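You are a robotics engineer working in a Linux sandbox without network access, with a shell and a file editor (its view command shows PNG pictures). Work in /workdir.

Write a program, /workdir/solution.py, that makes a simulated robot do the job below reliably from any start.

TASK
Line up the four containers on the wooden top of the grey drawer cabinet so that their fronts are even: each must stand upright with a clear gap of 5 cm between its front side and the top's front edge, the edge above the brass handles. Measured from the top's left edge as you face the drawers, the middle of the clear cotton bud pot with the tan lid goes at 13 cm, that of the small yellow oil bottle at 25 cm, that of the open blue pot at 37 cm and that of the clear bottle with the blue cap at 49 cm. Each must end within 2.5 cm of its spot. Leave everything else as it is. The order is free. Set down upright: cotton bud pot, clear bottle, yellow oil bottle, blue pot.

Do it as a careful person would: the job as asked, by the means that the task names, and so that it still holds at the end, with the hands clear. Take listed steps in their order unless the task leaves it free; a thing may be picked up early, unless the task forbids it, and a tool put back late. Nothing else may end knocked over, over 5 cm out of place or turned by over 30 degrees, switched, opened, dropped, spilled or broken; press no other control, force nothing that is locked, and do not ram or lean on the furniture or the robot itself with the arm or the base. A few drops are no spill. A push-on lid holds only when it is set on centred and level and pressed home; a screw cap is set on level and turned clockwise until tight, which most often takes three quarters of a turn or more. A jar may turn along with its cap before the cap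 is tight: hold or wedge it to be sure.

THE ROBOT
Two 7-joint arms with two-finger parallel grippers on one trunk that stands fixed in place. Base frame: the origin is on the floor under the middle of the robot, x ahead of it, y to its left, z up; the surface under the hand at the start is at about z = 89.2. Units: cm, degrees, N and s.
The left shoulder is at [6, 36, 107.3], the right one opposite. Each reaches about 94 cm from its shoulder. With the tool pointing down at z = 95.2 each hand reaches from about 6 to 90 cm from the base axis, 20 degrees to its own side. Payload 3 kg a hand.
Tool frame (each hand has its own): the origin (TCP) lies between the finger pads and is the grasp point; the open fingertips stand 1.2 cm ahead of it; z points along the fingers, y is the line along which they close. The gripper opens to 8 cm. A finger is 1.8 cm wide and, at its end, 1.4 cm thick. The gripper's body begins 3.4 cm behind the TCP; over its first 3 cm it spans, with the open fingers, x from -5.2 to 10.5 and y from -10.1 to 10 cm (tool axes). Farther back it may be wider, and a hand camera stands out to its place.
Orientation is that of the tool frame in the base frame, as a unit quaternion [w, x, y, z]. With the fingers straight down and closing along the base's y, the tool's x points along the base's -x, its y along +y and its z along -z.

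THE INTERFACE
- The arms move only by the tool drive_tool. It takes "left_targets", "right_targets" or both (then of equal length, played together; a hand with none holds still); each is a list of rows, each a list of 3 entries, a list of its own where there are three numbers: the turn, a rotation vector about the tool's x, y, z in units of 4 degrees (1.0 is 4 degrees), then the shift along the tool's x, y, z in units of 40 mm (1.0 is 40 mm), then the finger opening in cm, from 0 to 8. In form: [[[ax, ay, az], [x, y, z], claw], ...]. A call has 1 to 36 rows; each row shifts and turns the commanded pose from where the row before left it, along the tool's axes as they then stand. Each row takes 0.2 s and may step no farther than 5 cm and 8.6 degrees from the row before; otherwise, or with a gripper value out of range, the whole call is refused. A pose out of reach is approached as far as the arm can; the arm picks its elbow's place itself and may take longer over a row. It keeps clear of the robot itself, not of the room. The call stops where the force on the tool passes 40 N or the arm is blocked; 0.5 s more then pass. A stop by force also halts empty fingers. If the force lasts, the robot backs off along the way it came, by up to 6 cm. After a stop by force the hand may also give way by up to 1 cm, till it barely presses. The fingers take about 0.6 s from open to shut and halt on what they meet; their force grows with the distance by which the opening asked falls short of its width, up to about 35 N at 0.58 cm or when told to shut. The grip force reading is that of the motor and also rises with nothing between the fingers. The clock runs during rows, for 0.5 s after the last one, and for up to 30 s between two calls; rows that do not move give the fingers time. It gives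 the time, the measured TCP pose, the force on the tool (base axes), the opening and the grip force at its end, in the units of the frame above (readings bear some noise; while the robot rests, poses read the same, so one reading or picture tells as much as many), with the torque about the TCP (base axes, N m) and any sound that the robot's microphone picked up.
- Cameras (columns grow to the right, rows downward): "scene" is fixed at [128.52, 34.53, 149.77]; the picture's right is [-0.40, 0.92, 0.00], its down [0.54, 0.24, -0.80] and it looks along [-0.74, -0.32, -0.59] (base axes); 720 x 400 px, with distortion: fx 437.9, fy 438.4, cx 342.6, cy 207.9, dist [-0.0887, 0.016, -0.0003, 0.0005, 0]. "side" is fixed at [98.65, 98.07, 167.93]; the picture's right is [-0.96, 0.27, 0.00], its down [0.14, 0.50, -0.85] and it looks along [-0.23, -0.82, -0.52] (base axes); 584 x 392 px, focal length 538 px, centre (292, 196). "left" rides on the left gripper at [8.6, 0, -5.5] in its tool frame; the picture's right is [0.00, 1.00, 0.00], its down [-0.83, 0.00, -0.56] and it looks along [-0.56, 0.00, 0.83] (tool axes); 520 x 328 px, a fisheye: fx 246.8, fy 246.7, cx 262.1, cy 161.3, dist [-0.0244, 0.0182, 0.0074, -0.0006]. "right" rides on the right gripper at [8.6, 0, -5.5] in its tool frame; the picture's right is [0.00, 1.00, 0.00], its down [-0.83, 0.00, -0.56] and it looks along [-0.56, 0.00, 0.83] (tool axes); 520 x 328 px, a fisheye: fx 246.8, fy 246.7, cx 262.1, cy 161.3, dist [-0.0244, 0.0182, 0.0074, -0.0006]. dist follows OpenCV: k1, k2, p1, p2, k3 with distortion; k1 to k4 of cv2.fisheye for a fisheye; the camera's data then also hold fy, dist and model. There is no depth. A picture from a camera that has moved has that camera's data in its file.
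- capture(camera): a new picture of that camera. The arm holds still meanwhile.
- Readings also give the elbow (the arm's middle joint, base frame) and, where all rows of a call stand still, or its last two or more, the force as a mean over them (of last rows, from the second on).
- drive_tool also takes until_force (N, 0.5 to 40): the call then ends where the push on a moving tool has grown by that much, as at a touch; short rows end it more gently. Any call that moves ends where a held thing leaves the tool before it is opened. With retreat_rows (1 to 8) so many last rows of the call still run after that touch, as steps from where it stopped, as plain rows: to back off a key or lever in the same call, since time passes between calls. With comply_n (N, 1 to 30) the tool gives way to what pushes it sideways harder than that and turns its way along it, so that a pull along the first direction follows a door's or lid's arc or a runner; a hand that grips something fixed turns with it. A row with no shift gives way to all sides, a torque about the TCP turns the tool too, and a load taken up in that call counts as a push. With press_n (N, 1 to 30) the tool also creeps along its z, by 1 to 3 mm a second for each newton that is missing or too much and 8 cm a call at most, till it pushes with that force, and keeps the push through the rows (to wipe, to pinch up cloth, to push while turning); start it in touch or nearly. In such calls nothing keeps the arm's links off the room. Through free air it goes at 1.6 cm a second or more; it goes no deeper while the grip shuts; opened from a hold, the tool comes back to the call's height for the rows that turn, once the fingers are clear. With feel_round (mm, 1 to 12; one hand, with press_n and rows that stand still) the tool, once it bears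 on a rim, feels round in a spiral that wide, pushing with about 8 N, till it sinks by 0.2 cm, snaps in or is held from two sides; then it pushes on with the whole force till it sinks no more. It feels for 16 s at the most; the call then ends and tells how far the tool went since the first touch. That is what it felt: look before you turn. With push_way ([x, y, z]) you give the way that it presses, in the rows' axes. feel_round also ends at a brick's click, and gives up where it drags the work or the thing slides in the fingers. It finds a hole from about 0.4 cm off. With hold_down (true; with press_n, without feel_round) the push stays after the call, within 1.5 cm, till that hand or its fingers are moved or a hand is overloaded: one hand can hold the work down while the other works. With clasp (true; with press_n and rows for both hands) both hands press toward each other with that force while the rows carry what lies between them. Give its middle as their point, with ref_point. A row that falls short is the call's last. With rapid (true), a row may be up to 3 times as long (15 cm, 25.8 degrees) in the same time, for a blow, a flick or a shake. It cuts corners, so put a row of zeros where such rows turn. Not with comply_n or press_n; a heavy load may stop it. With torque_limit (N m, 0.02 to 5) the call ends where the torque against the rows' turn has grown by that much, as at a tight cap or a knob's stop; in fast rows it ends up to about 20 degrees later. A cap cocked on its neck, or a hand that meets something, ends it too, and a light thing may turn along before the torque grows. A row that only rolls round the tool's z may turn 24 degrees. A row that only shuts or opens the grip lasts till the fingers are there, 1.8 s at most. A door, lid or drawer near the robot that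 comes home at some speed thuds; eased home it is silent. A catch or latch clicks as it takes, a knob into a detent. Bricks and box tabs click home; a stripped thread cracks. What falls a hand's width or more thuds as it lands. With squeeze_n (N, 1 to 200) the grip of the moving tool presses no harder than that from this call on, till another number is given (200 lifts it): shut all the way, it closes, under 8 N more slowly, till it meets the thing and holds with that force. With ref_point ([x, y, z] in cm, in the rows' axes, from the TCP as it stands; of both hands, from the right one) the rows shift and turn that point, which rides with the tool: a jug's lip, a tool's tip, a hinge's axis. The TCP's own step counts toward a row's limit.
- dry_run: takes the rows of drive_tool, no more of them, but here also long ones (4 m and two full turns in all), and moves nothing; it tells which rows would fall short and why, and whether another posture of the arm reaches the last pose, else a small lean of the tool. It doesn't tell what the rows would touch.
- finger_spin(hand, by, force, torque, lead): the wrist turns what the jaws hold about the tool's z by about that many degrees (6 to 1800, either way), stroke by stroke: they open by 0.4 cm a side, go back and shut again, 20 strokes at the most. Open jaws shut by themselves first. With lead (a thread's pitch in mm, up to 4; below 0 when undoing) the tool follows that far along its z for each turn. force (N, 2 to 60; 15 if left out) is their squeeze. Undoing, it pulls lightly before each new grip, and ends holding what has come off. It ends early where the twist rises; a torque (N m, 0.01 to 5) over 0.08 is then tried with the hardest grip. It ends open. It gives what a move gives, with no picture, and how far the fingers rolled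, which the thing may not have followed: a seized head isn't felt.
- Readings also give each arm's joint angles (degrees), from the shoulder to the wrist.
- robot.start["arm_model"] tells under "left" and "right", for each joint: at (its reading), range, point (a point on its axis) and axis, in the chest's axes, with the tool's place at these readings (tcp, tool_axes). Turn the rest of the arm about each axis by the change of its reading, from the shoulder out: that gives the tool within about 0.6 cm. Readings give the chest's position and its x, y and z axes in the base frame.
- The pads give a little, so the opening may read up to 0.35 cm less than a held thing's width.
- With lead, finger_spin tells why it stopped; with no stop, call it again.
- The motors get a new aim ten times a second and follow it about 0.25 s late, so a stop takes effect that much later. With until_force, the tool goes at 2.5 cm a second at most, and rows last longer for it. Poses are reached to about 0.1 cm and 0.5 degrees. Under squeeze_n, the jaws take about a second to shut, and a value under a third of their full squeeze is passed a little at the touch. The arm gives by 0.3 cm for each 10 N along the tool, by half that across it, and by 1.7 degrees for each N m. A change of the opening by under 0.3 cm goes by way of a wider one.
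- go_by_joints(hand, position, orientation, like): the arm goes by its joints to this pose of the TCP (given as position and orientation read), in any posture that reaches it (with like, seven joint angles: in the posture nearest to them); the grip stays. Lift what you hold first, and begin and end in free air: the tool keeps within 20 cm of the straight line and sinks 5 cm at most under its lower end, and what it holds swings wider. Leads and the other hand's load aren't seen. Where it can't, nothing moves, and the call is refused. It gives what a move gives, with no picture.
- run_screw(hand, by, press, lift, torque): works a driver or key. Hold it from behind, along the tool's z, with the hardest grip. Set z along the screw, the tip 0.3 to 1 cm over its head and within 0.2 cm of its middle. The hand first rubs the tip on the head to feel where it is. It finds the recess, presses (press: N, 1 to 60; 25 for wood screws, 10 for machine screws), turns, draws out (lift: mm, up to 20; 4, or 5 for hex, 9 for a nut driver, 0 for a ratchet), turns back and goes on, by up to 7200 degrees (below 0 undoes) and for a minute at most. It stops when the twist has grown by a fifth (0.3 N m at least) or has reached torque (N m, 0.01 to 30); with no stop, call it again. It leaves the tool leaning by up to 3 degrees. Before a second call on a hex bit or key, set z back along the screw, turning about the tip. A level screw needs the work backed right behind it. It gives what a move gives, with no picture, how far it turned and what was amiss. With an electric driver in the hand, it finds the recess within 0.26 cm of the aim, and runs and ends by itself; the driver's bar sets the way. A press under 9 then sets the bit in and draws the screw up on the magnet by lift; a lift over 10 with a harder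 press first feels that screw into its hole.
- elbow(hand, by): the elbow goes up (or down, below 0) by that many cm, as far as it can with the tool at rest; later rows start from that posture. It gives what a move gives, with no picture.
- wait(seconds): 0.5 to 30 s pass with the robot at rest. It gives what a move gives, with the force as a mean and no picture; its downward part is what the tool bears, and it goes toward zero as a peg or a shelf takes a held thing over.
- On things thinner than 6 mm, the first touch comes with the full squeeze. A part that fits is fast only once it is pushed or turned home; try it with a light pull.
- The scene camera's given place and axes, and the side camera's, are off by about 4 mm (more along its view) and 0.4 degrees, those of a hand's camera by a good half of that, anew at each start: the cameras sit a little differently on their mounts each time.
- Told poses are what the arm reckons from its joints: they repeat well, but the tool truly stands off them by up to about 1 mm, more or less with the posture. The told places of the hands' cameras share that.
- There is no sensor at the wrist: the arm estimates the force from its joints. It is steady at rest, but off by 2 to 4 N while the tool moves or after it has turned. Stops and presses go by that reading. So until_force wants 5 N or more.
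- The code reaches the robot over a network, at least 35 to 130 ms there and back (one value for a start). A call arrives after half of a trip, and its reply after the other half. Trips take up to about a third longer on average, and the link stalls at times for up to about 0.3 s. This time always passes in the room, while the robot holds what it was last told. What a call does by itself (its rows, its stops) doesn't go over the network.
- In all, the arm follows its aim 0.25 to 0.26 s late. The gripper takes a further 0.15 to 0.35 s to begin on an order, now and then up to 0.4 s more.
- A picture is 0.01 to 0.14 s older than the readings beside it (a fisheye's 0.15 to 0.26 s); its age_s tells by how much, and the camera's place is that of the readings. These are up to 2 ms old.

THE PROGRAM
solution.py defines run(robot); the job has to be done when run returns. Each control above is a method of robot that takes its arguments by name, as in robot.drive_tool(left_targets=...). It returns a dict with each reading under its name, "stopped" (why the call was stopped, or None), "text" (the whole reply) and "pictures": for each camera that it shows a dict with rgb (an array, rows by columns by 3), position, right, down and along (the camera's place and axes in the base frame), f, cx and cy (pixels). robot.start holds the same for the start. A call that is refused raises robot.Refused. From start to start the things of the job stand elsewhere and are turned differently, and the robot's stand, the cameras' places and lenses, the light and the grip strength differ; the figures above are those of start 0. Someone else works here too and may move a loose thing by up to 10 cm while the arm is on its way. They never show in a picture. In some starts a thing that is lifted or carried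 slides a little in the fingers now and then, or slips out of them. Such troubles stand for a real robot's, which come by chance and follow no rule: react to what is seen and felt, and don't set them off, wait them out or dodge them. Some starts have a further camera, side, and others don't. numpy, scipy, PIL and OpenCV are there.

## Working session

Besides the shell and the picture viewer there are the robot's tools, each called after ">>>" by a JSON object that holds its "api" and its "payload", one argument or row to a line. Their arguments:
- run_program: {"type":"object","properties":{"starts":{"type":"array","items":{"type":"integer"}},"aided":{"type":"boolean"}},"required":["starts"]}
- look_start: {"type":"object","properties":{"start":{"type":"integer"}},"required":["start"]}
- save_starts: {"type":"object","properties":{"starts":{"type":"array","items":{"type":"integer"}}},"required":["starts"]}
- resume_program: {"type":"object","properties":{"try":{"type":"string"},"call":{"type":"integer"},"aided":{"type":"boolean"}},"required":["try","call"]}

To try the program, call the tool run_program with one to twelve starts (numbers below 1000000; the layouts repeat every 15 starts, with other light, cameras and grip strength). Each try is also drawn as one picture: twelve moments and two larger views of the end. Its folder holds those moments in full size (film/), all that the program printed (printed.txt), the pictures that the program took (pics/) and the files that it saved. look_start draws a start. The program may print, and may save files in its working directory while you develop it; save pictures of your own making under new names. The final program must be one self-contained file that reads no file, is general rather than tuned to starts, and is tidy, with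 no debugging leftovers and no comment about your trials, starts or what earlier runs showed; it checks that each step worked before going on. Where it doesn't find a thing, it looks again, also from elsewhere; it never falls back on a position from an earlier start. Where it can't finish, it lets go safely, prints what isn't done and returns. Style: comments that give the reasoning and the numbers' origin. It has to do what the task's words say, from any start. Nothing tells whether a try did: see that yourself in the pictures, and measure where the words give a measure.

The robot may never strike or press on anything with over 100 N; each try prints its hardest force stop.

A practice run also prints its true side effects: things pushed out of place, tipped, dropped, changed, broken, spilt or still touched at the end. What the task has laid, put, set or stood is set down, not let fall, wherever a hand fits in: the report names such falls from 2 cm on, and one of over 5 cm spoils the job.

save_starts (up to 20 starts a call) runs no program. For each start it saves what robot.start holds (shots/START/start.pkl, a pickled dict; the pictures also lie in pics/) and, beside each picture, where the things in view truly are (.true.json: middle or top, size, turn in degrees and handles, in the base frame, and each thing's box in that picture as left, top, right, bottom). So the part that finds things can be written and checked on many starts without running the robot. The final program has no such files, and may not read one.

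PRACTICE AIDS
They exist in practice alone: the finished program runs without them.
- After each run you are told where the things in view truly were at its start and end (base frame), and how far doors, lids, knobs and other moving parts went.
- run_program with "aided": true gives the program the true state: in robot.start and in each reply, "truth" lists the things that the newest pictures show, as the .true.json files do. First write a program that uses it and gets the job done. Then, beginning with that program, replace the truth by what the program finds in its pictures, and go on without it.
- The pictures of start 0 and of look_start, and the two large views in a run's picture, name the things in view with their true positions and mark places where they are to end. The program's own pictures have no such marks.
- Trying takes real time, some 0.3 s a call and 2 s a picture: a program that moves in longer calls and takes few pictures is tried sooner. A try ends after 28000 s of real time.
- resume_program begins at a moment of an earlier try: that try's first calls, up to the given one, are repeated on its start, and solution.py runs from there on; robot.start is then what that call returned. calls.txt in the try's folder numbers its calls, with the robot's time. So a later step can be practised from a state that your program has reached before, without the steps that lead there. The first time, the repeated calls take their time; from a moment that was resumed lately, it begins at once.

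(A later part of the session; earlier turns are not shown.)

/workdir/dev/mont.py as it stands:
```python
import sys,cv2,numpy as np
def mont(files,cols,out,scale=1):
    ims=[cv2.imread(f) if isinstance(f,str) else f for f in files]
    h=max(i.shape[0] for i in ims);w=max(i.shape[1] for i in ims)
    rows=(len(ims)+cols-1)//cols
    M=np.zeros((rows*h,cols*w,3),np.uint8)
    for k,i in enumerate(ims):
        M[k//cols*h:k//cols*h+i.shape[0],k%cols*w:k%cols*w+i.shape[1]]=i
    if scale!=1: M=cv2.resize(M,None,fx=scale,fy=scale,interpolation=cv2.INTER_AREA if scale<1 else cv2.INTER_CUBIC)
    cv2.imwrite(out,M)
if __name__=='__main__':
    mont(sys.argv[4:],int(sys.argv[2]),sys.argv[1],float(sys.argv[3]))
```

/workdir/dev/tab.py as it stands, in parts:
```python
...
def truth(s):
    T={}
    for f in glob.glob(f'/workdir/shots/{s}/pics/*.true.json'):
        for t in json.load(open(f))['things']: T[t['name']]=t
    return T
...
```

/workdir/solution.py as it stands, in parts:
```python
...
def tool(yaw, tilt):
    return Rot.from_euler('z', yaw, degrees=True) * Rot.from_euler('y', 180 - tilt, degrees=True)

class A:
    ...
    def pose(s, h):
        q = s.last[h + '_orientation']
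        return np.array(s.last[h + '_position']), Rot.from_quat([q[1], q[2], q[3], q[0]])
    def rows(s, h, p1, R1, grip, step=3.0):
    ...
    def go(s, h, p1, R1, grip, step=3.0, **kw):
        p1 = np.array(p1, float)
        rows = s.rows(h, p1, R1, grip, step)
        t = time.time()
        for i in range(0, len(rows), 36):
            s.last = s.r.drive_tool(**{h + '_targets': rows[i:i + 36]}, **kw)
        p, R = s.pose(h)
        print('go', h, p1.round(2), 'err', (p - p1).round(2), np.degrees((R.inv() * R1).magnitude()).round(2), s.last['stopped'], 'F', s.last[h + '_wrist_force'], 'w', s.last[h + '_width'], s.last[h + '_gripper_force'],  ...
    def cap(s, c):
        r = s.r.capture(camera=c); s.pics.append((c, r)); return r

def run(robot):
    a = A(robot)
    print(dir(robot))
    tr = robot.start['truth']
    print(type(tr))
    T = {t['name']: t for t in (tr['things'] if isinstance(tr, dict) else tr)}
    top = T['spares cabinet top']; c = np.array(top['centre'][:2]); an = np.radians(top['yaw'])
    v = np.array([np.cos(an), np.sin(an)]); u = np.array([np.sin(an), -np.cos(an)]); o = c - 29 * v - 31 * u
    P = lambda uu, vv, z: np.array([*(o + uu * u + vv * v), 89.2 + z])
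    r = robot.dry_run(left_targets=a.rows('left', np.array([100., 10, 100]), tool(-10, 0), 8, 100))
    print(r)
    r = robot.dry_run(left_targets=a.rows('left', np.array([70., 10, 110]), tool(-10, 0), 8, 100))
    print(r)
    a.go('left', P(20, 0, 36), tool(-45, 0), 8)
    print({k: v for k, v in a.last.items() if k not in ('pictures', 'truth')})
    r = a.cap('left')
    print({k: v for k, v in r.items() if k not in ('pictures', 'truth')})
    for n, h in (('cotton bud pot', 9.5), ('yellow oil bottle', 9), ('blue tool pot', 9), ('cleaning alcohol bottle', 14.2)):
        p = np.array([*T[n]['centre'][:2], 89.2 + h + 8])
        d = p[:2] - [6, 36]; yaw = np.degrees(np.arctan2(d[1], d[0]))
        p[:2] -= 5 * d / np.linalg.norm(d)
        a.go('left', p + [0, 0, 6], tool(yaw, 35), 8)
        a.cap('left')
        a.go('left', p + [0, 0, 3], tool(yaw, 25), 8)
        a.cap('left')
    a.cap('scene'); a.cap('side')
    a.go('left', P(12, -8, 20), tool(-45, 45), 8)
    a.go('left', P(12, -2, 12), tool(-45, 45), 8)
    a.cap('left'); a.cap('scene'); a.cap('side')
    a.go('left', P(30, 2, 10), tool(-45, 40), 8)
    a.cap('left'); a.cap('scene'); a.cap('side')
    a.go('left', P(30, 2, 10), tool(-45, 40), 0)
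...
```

View /workdir/dev/m1.png

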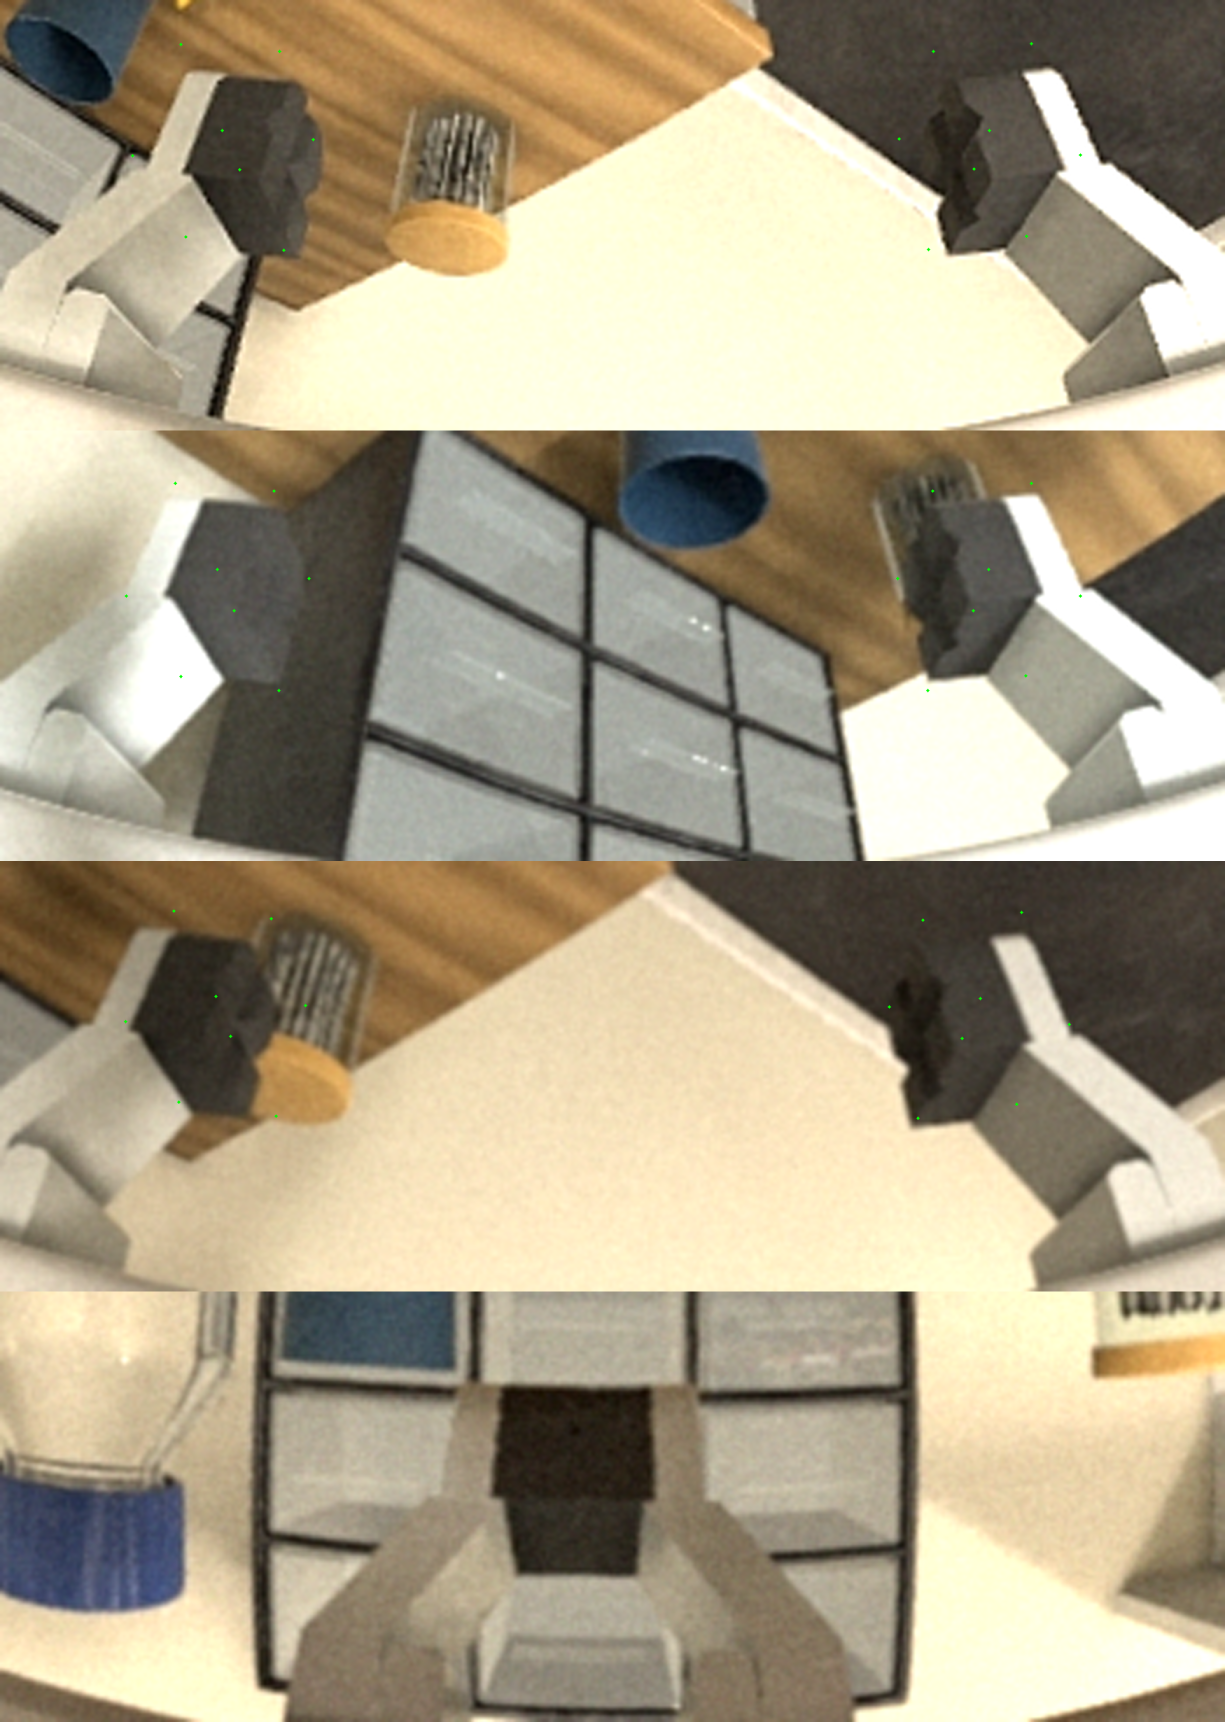

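```bash
cd /workdir; python3 - <<'E'
s=open('solution.py').read()
s=s[:s.index('def run')]
open('dev/probe_base.py','w').write(s)
s+='''
def run(robot):
    a = A(robot)
    a.go('right', [45,-36,126], tool(45, 15), 8)
    a.go('left', [52,34,126], tool(-50, 15), 8)
    for h in ('left','right'):
        c=a.cap(h)['pictures'][h]; p,R=a.pose(h); print(R.inv().apply(c['position']-p))
    a.go('left', [70,45,110], tool(8, 0), 8)
    d=np.array([np.cos(np.radians(8)),np.sin(np.radians(8)),0])
    for tilt in (0,15,30,45,55):
        lo,hi=70,98
        for k in range(7):
            m=(lo+hi)/2
            r=robot.dry_run(left_targets=a.rows('left', np.array([6,36,97.7])+m*d, tool(8, tilt), 8, 4))
            if 'every' in r['text']: lo=m
            else: hi=m; txt=r['text']
        t=np.radians(tilt)
        print(tilt,lo,np.hypot(lo-8.8*np.cos(t)-20.7*np.sin(t),97.7+20.7*np.cos(t)-8.8*np.sin(t)-107.3),txt)
    for m in (80,86,88,90,91,92,93,85,75):
        a.go('left', np.array([6,36,97.7])+m*d, tool(8, 45), 8, 2)
        a.go('left', np.array([6,36,100.7])+m*d, tool(8, 45), 8, 1)
        a.go('left', np.array([6,36,97.7])+m*d, tool(8, 45), 8, .5, until_force=6)
    c=a.cap('left')['pictures']['left']; p,R=a.pose('left'); print(R.inv().apply(c['position']-p))
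'''
open('solution.py','w').write(s)
E
```

```text
(no output)
```

>>> {"api": "run_program", "payload": {
  "starts": [3]
}}

```text
start 3: the program ran to its end; ended at 51 s after 68 calls; force stops 0; side effects: none; picture: runs/003_start3/film.png
truly, at the start (base frame, cm): cotton bud pot middle [93.1, 8.3, 93.9], turned -144.0 degrees; spares cabinet top middle [85.4, -7.6, 88.1], turned -45.0 degrees; cleaning alcohol bottle middle [64.6, -20.1, 96.0], turned -145.0 degrees; yellow oil bottle middle [76.1, 6.4, 92.2], turned -155.0 degrees; blue tool pot middle [81.0, -12.4, 93.5], turned 18.0 degrees; cap middle [64.6, -20.1, 102.1], turned -145.0 degrees; top right parts cabinet drawer middle [90.8, -31.3, 112.5], slid to 0.0 (shut 0.0, open 12.5); middle right parts cabinet drawer middle [90.8, -31.3, 102.7], slid to 0.0 (shut 0.0, open 12.5); top middle parts cabinet drawer middle [99.9, -22.1, 112.5], slid to 0.0 (shut 0.0, open 12.5); bottom right parts cabinet drawer middle [90.8, -31.3, 93.0], slid to 0.0 (shut 0.0, open 12.5); middle middle parts cabinet drawer middle [99.9, -22.1, 102.7], slid to 0.0 (shut 0.0, open 12.5)
truly, at the end (base frame, cm): cotton bud pot middle [93.1, 8.3, 93.9], turned -144.0 degrees; spares cabinet top middle [85.4, -7.6, 88.1], turned -45.0 degrees; cleaning alcohol bottle middle [64.6, -20.1, 96.0], turned -145.0 degrees; yellow oil bottle middle [76.1, 6.4, 92.2], turned -155.0 degrees; blue tool pot middle [81.0, -12.4, 93.5], turned 18.0 degrees; cap middle [64.6, -20.1, 102.1], turned -145.0 degrees
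truly, parts that move: top right parts cabinet drawer slides from 0 (shut) to 125 (open) mm: 0 at the start, 0 to 0 on the way, 0 at the end; middle right parts cabinet drawer slides from 0 (shut) to 125 (open) mm: 0 at the start, 0 to 0 on the way, 0 at the end; top middle parts cabinet drawer slides from 0 (shut) to 125 (open) mm: 0 at the start, 0 to 0 on the way, 0 at the end; bottom right parts cabinet drawer slides from 0 (shut) to 125 (open) mm: 0 at the start, 0 to 0 on the way, 0 at the end; middle middle parts cabinet drawer slides from 0 (shut) to 125 (open) mm: 0 at the start, 0 to 0 on the way, 0 at the end
3] 0.2 None F [-1.1, 0.8, 1.1] w 8.01 0.1 [-5.1, 56.5, -4.6, 58.6, 7.4, 20.1, -3.9] t 26.1 [] 1.2
go left [95.12 48.53 97.7 ] err [-0.01  0.   -0.01] 0.2 None F [0.8, -0.9, 0.6] w 8.01 0.0 [-5.3, 58.9, -4.2, 58.7, 7.5, 17.5, -4.1] t 27.9 [] 1.3
go left [96.11 48.66 97.7 ] err [0.02 0.07 0.09] 0.23 None F [1.1, 1.3, 1.6] w 8.01 0.0 [-5.4, 62.4, -4.6, 52.4, 7.2, 20.1, -3.5] t 28.7 [] 0.7
go left [ 96.11  48.66 100.7 ] err [ 0.01 -0.11 -0.12] 0.23 None F [-0.8, 0.5, 0.1] w 8.01 0.0 [-5.1, 59.9, -4.9, 52.7, 7.0, 22.3, -3.2] t 29.9 [] 0.9
go left [96.11 48.66 97.7 ] err [-0.02  0.04  0.1 ] 0.14 None F [1.8, 0.5, 1.4] w 8.01 0.1 [-5.5, 62.3, -4.4, 52.3, 7.1, 20.7, -3.5] t 31.7 [] 1.8
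go left [97.1 48.8 97.7] err [ 0.03  0.05 -0.05] 0.23 None F [1.6, 0.8, -0.2] w 8.01 0.2 [-5.8, 67.4, -4.7, 43.1, 6.8, 24.8, -2.7] t 32.6 [] 0.8
go left [ 97.1  48.8 100.7] err [-0.04  0.05 -0.07] 0.53 None F [0.1, -1.4, 0.3] w 8.01 0.1 [-5.9, 64.4, -4.5, 44.4, 6.7, 26.2, -3.5] t 34.0 [] 1.1
go left [97.1 48.8 97.7] err [-0.01 -0.07  0.06] 0.23 None F [0.5, -0.1, 0.2] w 8.01 0.1 [-5.7, 66.9, -4.8, 44.2, 6.6, 23.8, -2.6] t 35.8 [] 1.7
go left [98.09 48.94 97.7 ] err [-0.25 -0.09  0.07] 0.23 None F [1.2, 0.6, -0.7] w 8.01 0.1 [-6.4, 76.1, -5.4, 27.0, 6.7, 32.3, -1.6] t 37.4 [] 1.5
go left [ 98.09  48.94 100.7 ] err [-0.21 -0.02 -0.02] 0.09 None F [0.3, 0.2, -0.3] w 8.01 0.0 [-7.8, 73.9, -0.8, 26.8, 0.8, 34.1, -0.1] t 39.2 [] 1.4
go left [98.09 48.94 97.7 ] err [-0.2  -0.03  2.98] 0.09 None F [-0.3, 0.4, 0.0] w 8.01 0.2 [-7.8, 73.9, -0.8, 26.8, 0.9, 34.1, -0.1] t 40.7 [] 1.2
go left [90.17 47.83 97.7 ] err [ 0.01 -0.04 -0.02] 0.42 None F [3.2, 0.8, -0.9] w 8.01 0.0 [-8.1, 46.7, 0.1, 81.0, -0.4, 6.9, 0.4] t 42.5 [] 1.4
go left [ 90.17  47.83 100.7 ] err [-0.02  0.02 -0.05] 0.48 None F [-0.2, 0.5, 1.2] w 8.01 0.0 [-7.9, 44.1, -0.2, 80.6, -0.5, 10.9, 0.5] t 43.8 [] 1.3
go left [90.17 47.83 97.7 ] err [0.06 0.03 0.04] 0.19 None F [0.2, 0.7, -0.6] w 8.01 0.1 [-8.1, 46.8, 0.1, 80.7, -0.3, 7.4, 0.3] t 45.6 [] 1.4
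go left [80.27 46.44 97.7 ] err [ 0.01  0.07 -0.03] 0.19 None F [1.5, 0.9, -0.9] w 8.01 0.1 [-8.1, 30.7, 0.0, 109.6, -0.3, -5.5, 0.3] t 47.4 [] 1.3
go left [ 80.27  46.44 100.7 ] err [-0.03 -0.03  0.04] 0.19 None F [-0.4, -0.3, -2.0] w 8.01 0.1 [-8.0, 27.4, 0.0, 109.6, -0.3, -2.1, 0.4] t 48.8 [] 0.9
go left [80.27 46.44 97.7 ] err [-0.02 -0.04 -0.05] 0.39 None F [1.3, 0.5, -0.1] w 8.01 0.1 [-7.0, 30.6, -1.1, 109.5, -0.5, -5.0, 0.7] t 50.8 [] 1.6
[ 8.52020232 -0.09449387 -5.53412354]
```

```bash
cd /workdir; head -12 runs/003_start3/printed.txt | cut -c1-250; ls runs/003_start3/pics | grep png;  python3 dev/mont.py dev/m1.png 2 1.5 runs/003_start3/pics/00[1-9]*.png
```

```text
go right [ 45. -36. 126.] err [-0.07  0.01 -0.03] 0.08 None F [0.2, -1.1, 1.0] w 8.01 0.1 [8.8, -36.9, -10.0, 128.4, 4.6, 77.5, -45.4] t 2.1 [] 1.9
go left [ 52.  34. 126.] err [ 0.03 -0.03 -0.04] 0.23 None F [-1.9, -1.0, -0.7] w 8.01 0.1 [6.4, -23.8, -6.8, 118.5, 9.0, 75.5, -51.5] t 4.3 [] 2.0
[ 8.51893177 -0.05211306 -5.55247563]
[ 8.52338517  0.01316821 -5.41858209]
go left [ 70.  45. 110.] err [-0.06  0.03 -0.02] 0.3 None F [-0.7, 0.7, 0.8] w 8.01 0.0 [-0.6, 16.6, -8.5, 92.4, 2.5, 71.4, -1.4] t 6.9 [] 1.8
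0 80.0625 72.12179910574888 left hand would fall short: row 5 (row 5: the arm is stretched; short by 0.5 cm and 0.0 degrees; no clear posture reaches the last pose from here; it does with the tool turned by [24.0, -18.0, 0.0] degrees about the base a
15 85.53125 72.13171402600558 left hand would fall short: row 7 (row 7: the arm is stretched; short by 0.5 cm and 0.0 degrees; no clear posture reaches the last pose from here; it does with the tool turned by [4.0, -30.0, 0.0] degrees about the base 
30 89.90625 72.04232075595641 left hand would fall short: row 8 (row 8: the arm is stretched; short by 0.4 cm and 0.0 degrees; no clear posture reaches the last pose from here)
45 92.96875 72.11884316150824 left hand would fall short: row 8 (row 8: the arm is stretched; short by 0.5 cm and 0.0 degrees; no clear posture reaches the last pose from here)
55 93.84375 72.00916884490792 left hand would fall short: row 8 (row 8: the arm is stretched; short by 0.3 cm and 0.0 degrees; no clear posture reaches the last pose from here)
go left [85.22 47.13 97.7 ] err [ 0.01 -0.06  0.07] 0.29 None F [-0.3, -1.5, 2.1] w 8.01 0.0 [-5.2, 38.0, -2.0, 96.3, 9.3, 0.8, -7.9] t 12.1 [] 1.9
go left [ 85.22  47.13 100.7 ] err [-0.01  0.02 -0.02] 0.3 None F [1.2, 0.2, 1.0] w 8.01 0.0 [-4.6, 35.2, -2.9, 96.3, 9.0, 3.7, -7.4] t 13.3 [] 1.3
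000_left.png
000_right.png
000_scene.png
000_side.png
003_left.png
004_right.png
076_left.png
```

View /workdir/dev/m1.png

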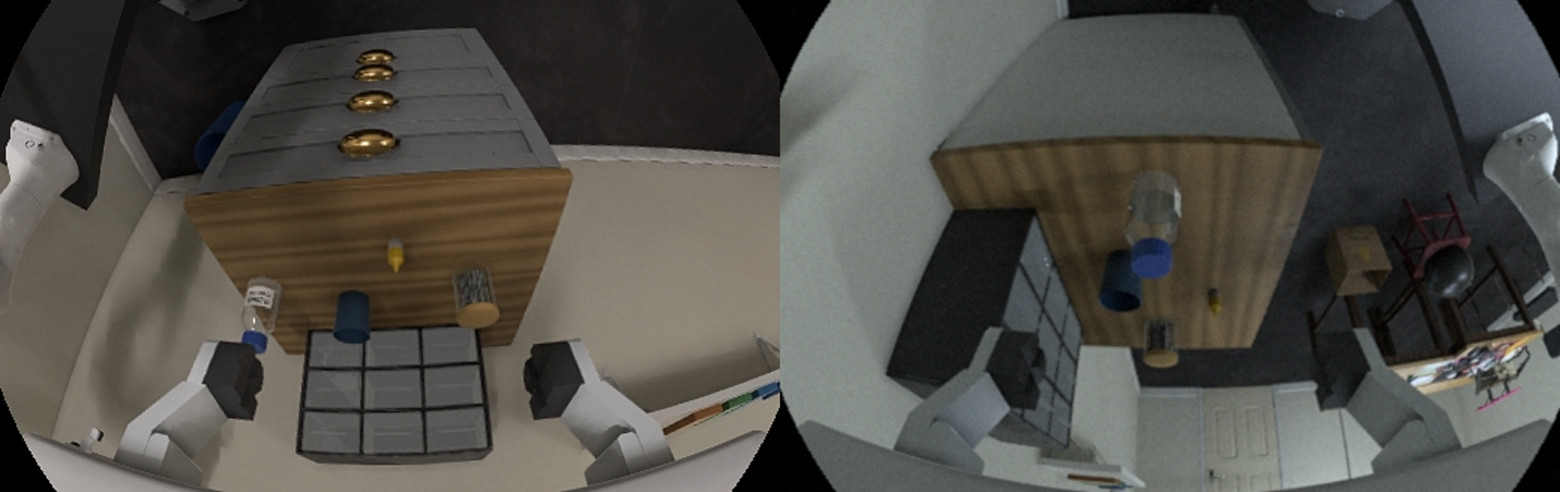

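```bash
cd /workdir; mkdir -p src; cat > src/a_head.py <<'E'
"""Line up four containers along the front edge of the drawer cabinet's wooden top."""
import functools
from dataclasses import dataclass

import cv2
import numpy as np
from scipy import ndimage, optimize
from scipy.spatial.transform import Rotation

TOP_Z = 89.2
FRONT_GAP = 5.0


@dataclass(frozen=True)
class Container:
    name: str
    from_left: float
    solids: tuple      # (radius, height)
    grip_width: float
    grip_depth: float
    opening: float
    squeeze: float

    @property
    def radius(self):
        return self.solids[0][0]

    @property
    def height(self):
        return self.solids[-1][1]


BUDS = Container("cotton bud pot", 13.0, ((3.7, 9.5),), 7.4, 2.0, 8.0, 30.0)
OIL = Container("yellow oil bottle", 25.0, ((1.2, 4.3), (0.4, 6.0)), 2.4, 2.9, 5.0, 20.0)
POT = Container("blue pot", 37.0, ((3.55, 8.5),), 7.0, 2.0, 8.0, 30.0)
BOTTLE = Container("clear bottle", 49.0, ((3.5, 10.0), (2.35, 14.2)), 4.7, 1.3, 7.5, 35.0)
CONTAINERS = (BUDS, OIL, POT, BOTTLE)

HANDS = ("left", "right")
PARKED = {"left": np.array([54.0, 33.0, 126.0, -50.0, 20.0]),
          "right": np.array([43.0, -34.0, 126.0, 40.0, 20.0])}


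def heading(yaw):
    angle = np.radians(yaw)
    return np.stack([np.cos(angle), np.sin(angle)], -1)


def tool_rotation(yaw, tilt):
    return Rotation.from_euler("ZY", [yaw, 180.0 - tilt], degrees=True)


@dataclass
class Top:
    corner: np.ndarray
    yaw: float
    width: float
    free_depth: float

    @property
    def axes(self):
        return np.array([heading(self.yaw - 90.0), heading(self.yaw)])

    def to_base(self, uv):
        return self.corner + np.asarray(uv) @ self.axes

    def from_base(self, xy):
        return (np.asarray(xy) - self.corner) @ self.axes.T

    def spot(self, item):
        return self.to_base([item.from_left, FRONT_GAP + item.radius])
E
cat > src/c_plan.py <<'E'


# ---------------------------------------------------------------- planning

PALM = 3.4
WRIST_BEHIND, WRIST_ASIDE = 20.7, 8.8
WRIST_REACH = 70.9
LIFT = 1.5
TILTS = (0.0, 10.0, 20.0, 30.0, 38.0, 45.0, 55.0)
YAWS = np.arange(-130.0, 131.0, 10.0)
LEAST_ROOM = 0.7
EASY_ROOM = 4.0
UNDONE = 1000.0


def grip_point(item, tilt):
    sin, cos = np.sin(np.radians(tilt)), np.cos(np.radians(tilt))
    short = 0.7 * sin
    depth = min(item.grip_depth, (PALM - 0.4 - (item.solids[-1][0] - short) * sin) / cos)
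    return short, item.height - depth


def grip_pose(item, xy, yaw, tilt, lift=0.0):
    short, height = grip_point(item, tilt)
    return np.array([*(xy - short * heading(yaw)), TOP_Z + height + lift, yaw, tilt])


@functools.lru_cache(maxsize=None)
def hand_underside(item, tilt):
    jaw = item.opening / 2
    boxes = [((-3.2, 3.2), (-10.3, 10.3), (-10.0, -PALM)),
             ((-5.2, 11.3), (-2.2, 2.2), (-10.0, -4.5)),
             ((-5.0, 5.0), (-5.5, 9.0), (-29.0, -10.0))]
    for side in (-1, 1):
        boxes.append(((-1.0, 1.0), (side * jaw, side * (jaw + 1.5)), (-0.8, 1.2)))
        boxes.append(((-1.1, 1.1), (side * jaw, side * (jaw + 2.7)), (-PALM, -0.8)))
    points = np.concatenate([
        np.stack(np.meshgrid(*[np.linspace(a, b, int(abs(b - a)) + 2) for a, b in box]), -1).reshape(-1, 3)
        for box in boxes])
    short, height = grip_point(item, tilt)
    points = tool_rotation(0.0, tilt).apply(points) + [-short, 0.0, height]
    points = points[np.argsort(points[:, 2])]
    _, lowest = np.unique(np.round(points[:, :2] / 0.6), axis=0, return_index=True)
    return points[lowest]


def gap_to(item, across, height):
    return np.min([np.hypot(np.maximum(across - radius, 0), np.maximum(height - top, 0))
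                   for radius, top in item.solids], axis=0)


@functools.lru_cache(maxsize=None)
def room_table(item, tilt, other):
    points = hand_underside(item, tilt)
    points = points[points[:, 2] <= max(other.height + EASY_ROOM, points[:, 2].min())]
    ahead, aside = np.mgrid[-30:31, -30:31]
    across = np.hypot(ahead[..., None] - points[:, 0], aside[..., None] - points[:, 1])
    return gap_to(other, across, points[:, 2]).min(-1)


def wrist_of(shoulder, tcp, fingers):
    flange = tcp - WRIST_BEHIND * fingers
    aside = shoulder - flange
    aside = aside - fingers * np.sum(aside * fingers, -1, keepdims=True)
    return flange + WRIST_ASIDE * aside / np.linalg.norm(aside, axis=-1, keepdims=True)


@dataclass
class Move:
    item: Container
    hand: str
    tilt: float
    path: np.ndarray
    yaws: np.ndarray
    cost: float


class Planner:
    def __init__(self, top, shoulders):
        self.top, self.shoulders = top, shoulders

    def pose_costs(self, item, hand, tilt, xy, others):
        short, height = grip_point(item, tilt)
        ahead, aside = heading(YAWS), heading(YAWS + 90.0)
        shoulder = self.shoulders[hand]
        xy = xy[..., None, :]
        flat = xy - short * ahead
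        tcp = np.concatenate([flat, np.full(flat.shape[:-1] + (1,), TOP_Z + height)], -1)
        lean = np.radians(tilt)
        fingers = np.column_stack([np.sin(lean) * ahead, np.full(len(YAWS), -np.cos(lean))])
        wrist = wrist_of(shoulder, tcp, fingers)
        stretch = np.linalg.norm(wrist - shoulder, axis=-1)

        points = hand_underside(item, tilt)
        inward = self.top.axes[1]
        overhang = np.max(np.outer(ahead @ inward, points[:, 0]) + np.outer(aside @ inward, points[:, 1]), 1)
        room = self.top.free_depth - np.maximum(self.top.from_base(xy)[..., 1] + overhang,
                                                self.top.from_base(wrist[..., :2])[..., 1] + 11.0)
        for other, at in others.items():
            offset = at - xy
            index = [np.sum(offset * ahead, -1) + 30, np.sum(offset * aside, -1) + 30]
            room = np.minimum(room, ndimage.map_coordinates(room_table(item, tilt, other), index,
                                                            order=1, mode="nearest"))
            across = np.linalg.norm(wrist[..., :2] - at, axis=-1)
            room = np.minimum(room, gap_to(other, across - 6.0, wrist[..., 2] - TOP_Z) - 6.0)

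        outward = xy - shoulder[:2]
        twist = np.abs(YAWS - np.degrees(np.arctan2(outward[..., 1], outward[..., 0])))
        sideways = np.sin(lean) * np.sin(np.radians(np.minimum(twist, 90.0)))
        idle = PARKED[HANDS[1 - HANDS.index(hand)]]
        allowed = ((room > LEAST_ROOM) & (stretch < WRIST_REACH) & (twist <= 100.0) & (sideways < 0.3)
                   & (np.linalg.norm(xy - idle[:2], axis=-1) > 27.0) & (points[:, 2].min() > LEAST_ROOM))
        cost = (np.maximum(EASY_ROOM - room, 0) ** 2 + 0.15 * np.maximum(stretch - 67.0, 0) ** 2
                + 0.5 * (twist / 90.0) ** 2 + 10.0 * sideways ** 2)
        return np.where(allowed, cost, np.inf)

    def paths(self, item, start, goal, others):
        line = goal - start
        length = max(np.linalg.norm(line), 1e-6)
        normal = np.array([-line[1], line[0]]) / length
        t = np.linspace(0.0, 1.0, 31)[:, None]
        bends = [(0.5, 0.0)] + [(at, side * by) for at in (0.0, 0.5, 1.0) for by in (8.0, 16.0, 26.0)
                                for side in (-1, 1)]
        paths = np.array([(1 - t) ** 2 * start + 2 * t * (1 - t) * (start + at * line + by * normal) + t ** 2 * goal
                          for at, by in bends])
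        cost = 0.04 * np.linalg.norm(np.diff(paths, axis=1), axis=-1).sum(1)
        u, v = np.moveaxis(self.top.from_base(paths), -1, 0)
        gaps = [np.minimum(np.minimum(u, self.top.width - u), v) - item.radius,
                self.top.free_depth - v - item.radius]
        gaps += [np.linalg.norm(paths - at, axis=-1) - item.radius - other.radius for other, at in others.items()]
        for gap in gaps:
            least = gap.min(1)
            cost += np.where(least > min(LEAST_ROOM, gap[0, 0] - 0.05), np.maximum(EASY_ROOM - least, 0) ** 2, np.inf)
        return paths[np.isfinite(cost)], cost[np.isfinite(cost)]

    def best_move(self, item, goal, places, avoid=()):
        others = {other: at for other, at in places.items() if other is not item}
        paths, path_cost = self.paths(item, places[item], goal, others)
        if not len(paths):
            return None
        grips = []
        for hand in HANDS:
            for tilt in TILTS:
                ends = self.pose_costs(item, hand, tilt, paths[0, [0, -1]], others)
                extra = 0.02 * tilt + (tilt / 40.0) ** 4 + 3.0 * avoid.count((item, hand, tilt))
                grips.append((ends.min(1).sum() + extra, extra, hand, tilt))
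        best = None
        for bound, extra, hand, tilt in sorted(grips):
            if bound + path_cost.min() >= (best.cost if best else np.inf):
                break
            costs = self.pose_costs(item, hand, tilt, paths, others)
            costs[:, 1:-1] *= 0.1
            totals, yaws = cheapest_yaws(costs)
            totals += path_cost + extra
            k = np.argmin(totals)
            if totals[k] < (best.cost if best else np.inf):
                best = Move(item, hand, tilt, paths[k], yaws[k], totals[k])
        return best

    def best_order(self, places, todo, avoid):
        @functools.lru_cache(maxsize=None)
        def solve(left):
            now = {item: self.top.spot(item) if item in todo and item not in left else at
                   for item, at in places.items()}
            best = (UNDONE * len(left), None)
            for item in left:
                move = self.best_move(item, self.top.spot(item), now, avoid)
                if move:
                    cost = move.cost + solve(tuple(other for other in left if other is not item))[0]
                    if cost < best[0]:
                        best = (cost, move)
            return best
        return solve(tuple(todo))

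    def next_move(self, places, todo, avoid=()):
        cost, move = self.best_order(places, todo, avoid)
        if cost < UNDONE:
            return move
        cost -= UNDONE / 2
        grid = self.top.to_base(np.mgrid[10:self.top.width - 9:7, 8:self.top.free_depth - 11:7].reshape(2, -1).T)
        for item in places:
            taken = [at for other, at in places.items() if other is not item]
            taken += [self.top.spot(other) for other in todo if other is not item]
            space = np.linalg.norm(grid[:, None] - np.array(taken + [places[item]]), axis=-1).min(1)
            for aside in grid[np.argsort(-space)[:6]]:
                first = self.best_move(item, aside, places, avoid)
                if first:
                    then = [other for other in places if other in todo or other is item]
                    total = first.cost + self.best_order({**places, item: aside}, then, avoid)[0]
                    if total < cost:
                        cost, move = total, first
                    if total < UNDONE:
                        break
        return move


def cheapest_yaws(costs):
    count, steps, width = costs.shape
    total, came = costs[:, 0], []
    for step in range(1, steps):
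        padded = np.pad(total, ((0, 0), (1, 1)), constant_values=np.inf)
        options = np.stack([padded[:, :-2] + 0.15, total, padded[:, 2:] + 0.15])
        came.append(options.argmin(0) - 1)
        total = options.min(0) + costs[:, step]
    index = [total.argmin(1)]
    for turn in reversed(came):
        index.append(np.clip(index[-1] + turn[np.arange(count), index[-1]], 0, width - 1))
    return total.min(1), YAWS[np.array(index[::-1]).T]
E
cat > dev/plantest.py <<'E'
import sys,time; sys.path.insert(0,'dev')
from tab import truth
exec(open('src/a_head.py').read()+open('src/c_plan.py').read())
NM={BUDS:'cotton bud pot',OIL:'yellow oil bottle',POT:'blue tool pot',BOTTLE:'cleaning alcohol bottle'}
for s in range(15):
    T=truth(s); t=T['spares cabinet top']; top=Top(np.zeros(2),t['yaw'],62.,41.); top.corner=np.array(t['centre'][:2])-top.to_base([31,29])
    places={c:np.array(T[n]['centre'][:2]) for c,n in NM.items()}
    P=Planner(top,{'left':np.array([6,36,107.3]),'right':np.array([6,-36,107.3])}); todo=list(CONTAINERS); print(s)
    while todo:
        t0=time.time(); m=P.next_move(places,todo)
        if m is None: print('  STUCK',todo); break
        print('  ',m.item.name.ljust(18),m.hand,m.tilt,m.yaws[0],m.yaws[-1],round(m.cost,1),'len',np.linalg.norm(np.diff(m.path,axis=0),axis=1).sum().round(1),np.linalg.norm(m.path[0]-m.path[-1]).round(1),'%.1fs'%(time.time()-t0))
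        places[m.item]=m.path[-1]; todo=[c for c in CONTAINERS if np.linalg.norm(places[c]-top.spot(c))>.5]
E
python3 dev/plantest.py
```

```text
0
   clear bottle       right 0.0 30.0 30.0 0.4 len 10.0 10.0 5.2s
   yellow oil bottle  left 30.0 -60.0 -20.0 4.3 len 14.6 10.8 0.3s
   cotton bud pot     left 45.0 -10.0 -10.0 3.6 len 10.9 10.9 0.1s
   blue pot           left 20.0 -40.0 -90.0 7.2 len 18.8 15.5 0.0s
1
   yellow oil bottle  left 30.0 -10.0 -20.0 1.8 len 15.3 15.3 0.8s
   cotton bud pot     left 38.0 -10.0 -10.0 2.5 len 19.0 15.7 0.3s
   blue pot           right 0.0 -30.0 -10.0 1.8 len 22.7 20.8 0.1s
   clear bottle       right 0.0 30.0 30.0 0.5 len 12.6 12.6 0.0s
2
   yellow oil bottle  left 0.0 -20.0 -20.0 0.3 len 8.0 8.0 0.9s
   cotton bud pot     left 38.0 -20.0 -10.0 3.8 len 28.1 20.2 0.3s
   blue pot           right 0.0 -30.0 -10.0 2.1 len 24.9 23.1 0.1s
   clear bottle       right 0.0 20.0 20.0 0.4 len 10.6 10.6 0.0s
3
   yellow oil bottle  left 0.0 -20.0 -20.0 0.3 len 6.9 6.9 0.6s
   cotton bud pot     left 45.0 -20.0 -10.0 5.1 len 17.9 14.6 0.2s
   blue pot           right 10.0 -10.0 10.0 1.7 len 20.7 20.7 0.1s
   clear bottle       right 0.0 20.0 20.0 0.6 len 15.6 15.6 0.0s
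4
   clear bottle       left 0.0 -40.0 -40.0 0.3 len 7.8 7.8 0.4s
   yellow oil bottle  left 0.0 -10.0 -10.0 0.6 len 9.9 9.9 0.2s
   cotton bud pot     left 20.0 -10.0 -10.0 1.0 len 10.6 10.6 0.1s
   blue pot           left 10.0 -40.0 -100.0 3.5 len 24.7 17.4 0.0s
5
   yellow oil bottle  left 30.0 -20.0 -20.0 1.6 len 9.1 9.1 0.6s
   cotton bud pot     left 0.0 -20.0 -20.0 0.7 len 13.7 13.7 0.3s
   blue pot           left 0.0 -30.0 -30.0 1.0 len 20.4 18.3 0.1s
   clear bottle       right 0.0 30.0 30.0 0.4 len 9.5 9.5 0.0s
6
   cotton bud pot     left 10.0 -20.0 -20.0 0.6 len 9.0 9.0 0.4s
   clear bottle       right 0.0 30.0 30.0 0.4 len 10.7 10.7 0.2s
   yellow oil bottle  left 10.0 -20.0 0.0 1.7 len 14.7 10.9 0.1s
   blue pot           right 10.0 -30.0 10.0 12.0 len 26.6 23.9 0.0s
7
   cotton bud pot     left 10.0 -20.0 -20.0 0.7 len 11.6 11.6 0.4s
   yellow oil bottle  left 20.0 -80.0 -10.0 19.1 len 19.1 15.9 0.3s
   blue pot           right 0.0 30.0 30.0 0.6 len 15.1 15.1 0.1s
   clear bottle       right 0.0 20.0 20.0 4.1 len 12.3 12.3 0.0s
8
   clear bottle       right 0.0 30.0 30.0 0.5 len 11.7 11.7 0.2s
   cotton bud pot     left 38.0 -30.0 -20.0 3.1 len 15.1 15.1 0.2s
   yellow oil bottle  left 30.0 -60.0 -10.0 5.5 len 19.7 17.5 0.1s
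   blue pot           right 0.0 -20.0 0.0 7.1 len 22.6 20.7 0.0s
9
   yellow oil bottle  left 10.0 -20.0 -20.0 0.6 len 7.8 7.8 0.7s
   cotton bud pot     left 20.0 -20.0 -20.0 1.7 len 18.2 14.8 0.3s
   blue pot           right 0.0 -30.0 30.0 4.9 len 26.8 20.1 0.1s
   clear bottle       right 0.0 30.0 30.0 0.6 len 13.6 13.6 0.0s
10
   cotton bud pot     left 20.0 -10.0 -10.0 0.9 len 10.5 10.5 0.4s
   yellow oil bottle  left 30.0 -50.0 -10.0 10.7 len 29.8 22.3 0.2s
   blue pot           right 10.0 -30.0 50.0 3.0 len 24.9 23.2 0.1s
   clear bottle       right 0.0 30.0 30.0 0.5 len 12.5 12.5 0.0s
11
   clear bottle       right 0.0 30.0 30.0 0.4 len 9.1 9.1 0.6s
   blue pot           left 20.0 -50.0 -90.0 4.7 len 27.5 19.5 0.3s
   yellow oil bottle  left 20.0 0.0 -80.0 4.7 len 25.8 17.5 0.1s
   cotton bud pot     left 38.0 -10.0 -10.0 10.9 len 16.0 16.0 0.0s
12
   yellow oil bottle  left 30.0 -30.0 -20.0 2.2 len 8.1 8.1 0.7s
   cotton bud pot     left 30.0 -20.0 -20.0 1.4 len 7.0 7.0 0.2s
   blue pot           right 0.0 -20.0 40.0 3.9 len 18.0 14.7 0.1s
   clear bottle       right 0.0 30.0 30.0 0.4 len 8.8 8.8 0.0s
13
   yellow oil bottle  left 10.0 -70.0 -40.0 4.5 len 25.3 16.8 0.7s
   cotton bud pot     left 20.0 -10.0 -10.0 0.8 len 8.1 8.1 0.4s
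   blue pot           right 0.0 -10.0 0.0 1.3 len 21.5 19.5 0.1s
   clear bottle       right 0.0 30.0 30.0 0.5 len 13.2 13.2 0.0s
14
   yellow oil bottle  left 10.0 -30.0 -30.0 0.6 len 8.4 8.4 0.6s
   cotton bud pot     left 30.0 -10.0 -10.0 1.3 len 7.8 7.8 0.2s
   blue pot           right 0.0 -10.0 40.0 2.9 len 21.3 18.2 0.1s
   clear bottle       right 0.0 20.0 20.0 0.6 len 15.1 15.1 0.0s
```

```bash
cd /workdir; cat > src/d_arms.py <<'E'


# ---------------------------------------------------------------- moving the arms

MAX_ROWS = 36
TRAVEL_STEP, NEAR_STEP, CARRY_STEP, TOUCH_STEP = 4.0, 2.0, 1.6, 0.5
TURN_STEP = 7.0
TOUCH_FORCE = 7.0


class Arms:
    def __init__(self, robot):
        self.robot, self.state = robot, robot.start
        chest, axes = np.array(robot.start["chest position"]), np.array(robot.start["chest axes"])
        self.shoulders = {hand: chest + np.array(robot.start["arm_model"][hand]["point"][0]) @ axes
                          for hand in HANDS}
        self.opening = {hand: 8.0 for hand in HANDS}

    def frame(self, hand):
        w, x, y, z = self.state[f"{hand}_orientation"]
        return np.array(self.state[f"{hand}_position"]), Rotation.from_quat([x, y, z, w])

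    def pose(self, hand):
        position, rotation = self.frame(hand)
        _, closing, fingers = rotation.as_matrix().T
        yaw = np.degrees(np.arctan2(-closing[0], closing[1]))
        return np.array([*position, yaw, np.degrees(np.arctan2(fingers[:2] @ heading(yaw), -fingers[2]))])

    def width(self, hand):
        return self.state[f"{hand}_width"]

    def within_reach(self, hand, pose):
        pose = np.array(pose, float)
        shoulder = self.shoulders[hand]
        arm = wrist_of(shoulder, pose[:3], tool_rotation(*pose[3:]).apply([0, 0, 1])) - shoulder
        level = np.linalg.norm(arm[:2])
        pose[:2] -= arm[:2] / level * max(0.0, level - np.sqrt((WRIST_REACH + 0.3) ** 2 - arm[2] ** 2))
        return pose

    def rows(self, hand, poses, step):
        way = np.array([self.pose(hand), *poses])
        legs = np.diff(way, axis=0)
        turn_step = min(TURN_STEP, 3.0 * step)
        marks = np.cumsum([0.0, *np.maximum(np.linalg.norm(legs[:, :3], axis=1) / step,
                                            np.linalg.norm(legs[:, 3:], axis=1) / turn_step) + 1e-6])
        count = int(np.ceil(marks[-1])) + 1
        pace = np.minimum(1.0, 0.5 * np.minimum(np.arange(1, count + 1), np.arange(count, 0, -1)))
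        position, rotation = self.frame(hand)
        rows = []
        for mark in np.cumsum(pace) / pace.sum() * marks[-1]:
            pose = np.array([np.interp(mark, marks, column) for column in way.T])
            turned = tool_rotation(*pose[3:])
            rows.append([((rotation.inv() * turned).as_rotvec(degrees=True) / 4.0).tolist(),
                         (rotation.inv().apply(pose[:3] - position) / 4.0).tolist(), self.opening[hand]])
            position, rotation = pose[:3], turned
        return rows

    def drive(self, hand, rows, **options):
        self.state = self.robot.drive_tool(**{f"{hand}_targets": rows}, **options)
        return not self.state["stopped"]

    def move(self, hand, poses, step, **options):
        rows = self.rows(hand, poses, step)
        for first in range(0, len(rows), MAX_ROWS):
            if not self.drive(hand, rows[first:first + MAX_ROWS], **options):
                return False
        return np.linalg.norm(self.pose(hand)[:3] - poses[-1][:3]) < 0.6

    def rise(self, hand, z, step=NEAR_STEP):
        pose = self.pose(hand)
        if pose[2] > z - 0.2:
            return True
        pose[2] = z
        return self.move(hand, [self.within_reach(hand, pose)], step)

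    def fingers(self, hand, opening, **options):
        self.opening[hand] = opening
        self.drive(hand, [[[0, 0, 0], [0, 0, 0], opening]] * 3, **options)
E
cat > src/e_job.py <<'E'


# ---------------------------------------------------------------- the job

class Job:
    def __init__(self, robot):
        self.arms = Arms(robot)
        self.eyes = Eyes(robot, self.arms)
        self.failed = []

    def travel_z(self, move):
        below_tcp = grip_point(move.item, move.tilt)[1] - hand_underside(move.item, move.tilt)[:, 2].min()
        return TOP_Z + BOTTLE.height + 3.0 + below_tcp

    def gate(self, move, pose):
        gate = pose.copy()
        gate[2] = self.travel_z(move)
        gate[:2] -= heading(pose[3]) * np.tan(np.radians(pose[4])) * (gate[2] - pose[2])
        excess = self.top.from_base(gate[:2])[1] - (self.top.free_depth - 14.0)
        gate[:2] -= max(excess, 0.0) * self.top.axes[1]
        return self.arms.within_reach(move.hand, gate)

    def park(self, hand):
        self.arms.opening[hand] = 8.0
        self.arms.move(hand, [PARKED[hand]], TRAVEL_STEP)

    def do(self, move):
        arms, eyes = self.arms, self.eyes
        item, hand, tilt = move.item, move.hand, move.tilt
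        pick = lambda xy, lift=0.0: grip_pose(item, xy, move.yaws[0], tilt, lift)
        xy = move.path[0]
        arms.opening[hand] = item.opening
        arms.move(hand, [self.gate(move, pick(xy))], TRAVEL_STEP)
        seen = eyes.close_look(hand, item, xy, 'gate')
        if np.linalg.norm(seen - xy) > 1: return
        above = pick(seen); above[2] = self.travel_z(move)
        hover = item.height - grip_point(item, tilt)[1] + 2.5
        arms.move(hand, [arms.within_reach(hand, above), arms.within_reach(hand, pick(seen, hover))], NEAR_STEP)
        seen = eyes.close_look(hand, item, xy, 'hover')
        if np.linalg.norm(seen - xy) > 1: return
        arms.move(hand, [pick(seen, hover - 0.7), pick(seen)], TOUCH_STEP, until_force=TOUCH_FORCE)
        eyes.close_look(hand, item, xy, 'around')
        arms.fingers(hand, 0.0, squeeze_n=item.squeeze)
        eyes.close_look(hand, item, xy, 'gripped')
        if not arms.move(hand, [pick(seen, LIFT)], TOUCH_STEP): return
        eyes.close_look(hand, item, xy, 'lifted')
        yaws = move.yaws.copy()
        yaws[1:-1] = ndimage.gaussian_filter1d(yaws, 1.0, mode="nearest")[1:-1]
        way = [grip_pose(item, at, yaw, tilt, LIFT) for at, yaw in zip(move.path, yaws)]
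        if not arms.move(hand, way[1:], CARRY_STEP): return
        eyes.close_look(hand, item, xy, 'carried')
        arms.move(hand, [grip_pose(item, move.path[-1], yaws[-1], tilt, -0.1)], 0.3, until_force=TOUCH_FORCE)
        arms.fingers(hand, item.opening)
        arms.rise(hand, arms.pose(hand)[2] + hover, 1.0)
        eyes.close_look(hand, item, xy, 'released')

    def run(self):
        for hand in HANDS:
            self.park(hand)
        self.top = self.eyes.find_top()
        planner = Planner(self.top, self.arms.shoulders)
        self.eyes.lookouts(self.top)
        for _ in range(12):
            places = self.eyes.survey()
            todo = [c for c in CONTAINERS if np.linalg.norm(places[c] - self.top.spot(c)) > 1.0]
            if not todo:
                break
            move = planner.next_move(places, todo)
            if move is None:
                print("stuck"); break
            print("MOVE", move.item.name, move.hand, move.tilt, move.yaws[[0, -1]], round(move.cost, 1))
            self.do(move)
            self.arms.fingers(move.hand, move.item.opening)
            self.arms.rise(move.hand, self.travel_z(move))
            self.arms.opening[move.hand] = 8.0
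            self.arms.move(move.hand, [self.gate(move, self.arms.pose(move.hand)), PARKED[move.hand]], TRAVEL_STEP)
        self.eyes.lookouts(self.top)
        print("RESULT", {c.name: (self.top.from_base(places[c]) - self.top.from_base(self.top.spot(c))).round(1).tolist() for c in CONTAINERS})


def run(robot):
    Job(robot).run()
E
cat > dev/truth_eyes.py <<'E'

import pickle
NM={BUDS:'cotton bud pot',OIL:'yellow oil bottle',POT:'blue tool pot',BOTTLE:'cleaning alcohol bottle'}
SAVED=[]
class Eyes:
    def __init__(s,robot,arms):
        s.r=robot; s.arms=arms
    def cap(s,c,tag):
        r=s.r.capture(camera=c)
        p=dict(r['pictures'][c]); p['png']=cv2.imencode('.png',p.pop('rgb'))[1]
        SAVED.append(dict(cam=c,tag=tag,pic=p,truth=dict(s.r.T),state={k:v for k,v in s.arms.state.items() if k not in('pictures','truth')}))
    def find_top(s):
        t=s.r.T['spares cabinet top']; top=Top(np.zeros(2),t['yaw'],62.,41.); top.corner=np.array(t['centre'][:2])-top.to_base([31,29]); return top
    def lookouts(s,top):
        for h,u,v,yaw in (('left',20,2,-5),('right',52,20,75)):
            s.arms.move(h,[np.array([*top.to_base([u,v]),124,top.yaw+yaw,0])],TRAVEL_STEP); s.cap(h,('lookout',None))
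            s.arms.move(h,[PARKED[h]],TRAVEL_STEP)
    def survey(s):
        for c in ('left','right','scene'): s.cap(c,('survey',None))
        return {c:np.array(s.r.T[n]['centre'][:2]) for c,n in NM.items()}
    def close_look(s,hand,item,xy,tag):
        s.cap(hand,(tag,item.name)); return np.array(s.r.T[NM[item]]['centre'][:2])
class Log:
    def __init__(s,r):
        s.r=r; s.start=r.start; s.Refused=r.Refused; s.T={}; s.upd(r.start)
    def upd(s,r):
        for t in r.get('truth',[]):
            o=s.T.get(t['name'])
            if o and 'size' in t and (o['centre']!=t['centre'] or o['tilt']!=t['tilt']): print('        truth',t['name'],o['centre'],'->',t['centre'],'tilt',t['tilt'],'yaw',t['yaw'])
            s.T[t['name']]=t
    def __getattr__(s,n):
        def f(**k):
            r=getattr(s.r,n)(**k)
            if n=='drive_tool':
                h='left' if 'left_targets' in k else 'right'
                print('  t%.1f'%r['t'],h,len(k[h+'_targets']),{a:b for a,b in k.items() if 'targets' not in a},r[h+'_position'],'w',r[h+'_width'],r[h+'_gripper_force'],'F',r[h+'_wrist_force'],'q',[round(x) for x in r[h+'_joint angles']],r['stopped'] or '',{a:b for a,b in r.items() if not a.startswith(('left','right','chest')) and a not in('t','text','stopped','pictures','truth')} or '')
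            s.upd(r); return r
        return f
_run=run
def run(robot):
    try: _run(Log(robot))
    finally: pickle.dump(SAVED,open('saved.pkl','wb'))
E
cat src/a_head.py src/c_plan.py src/d_arms.py src/e_job.py dev/truth_eyes.py > solution.py; python3 -c "import solution"
```

```text
(no output)
```

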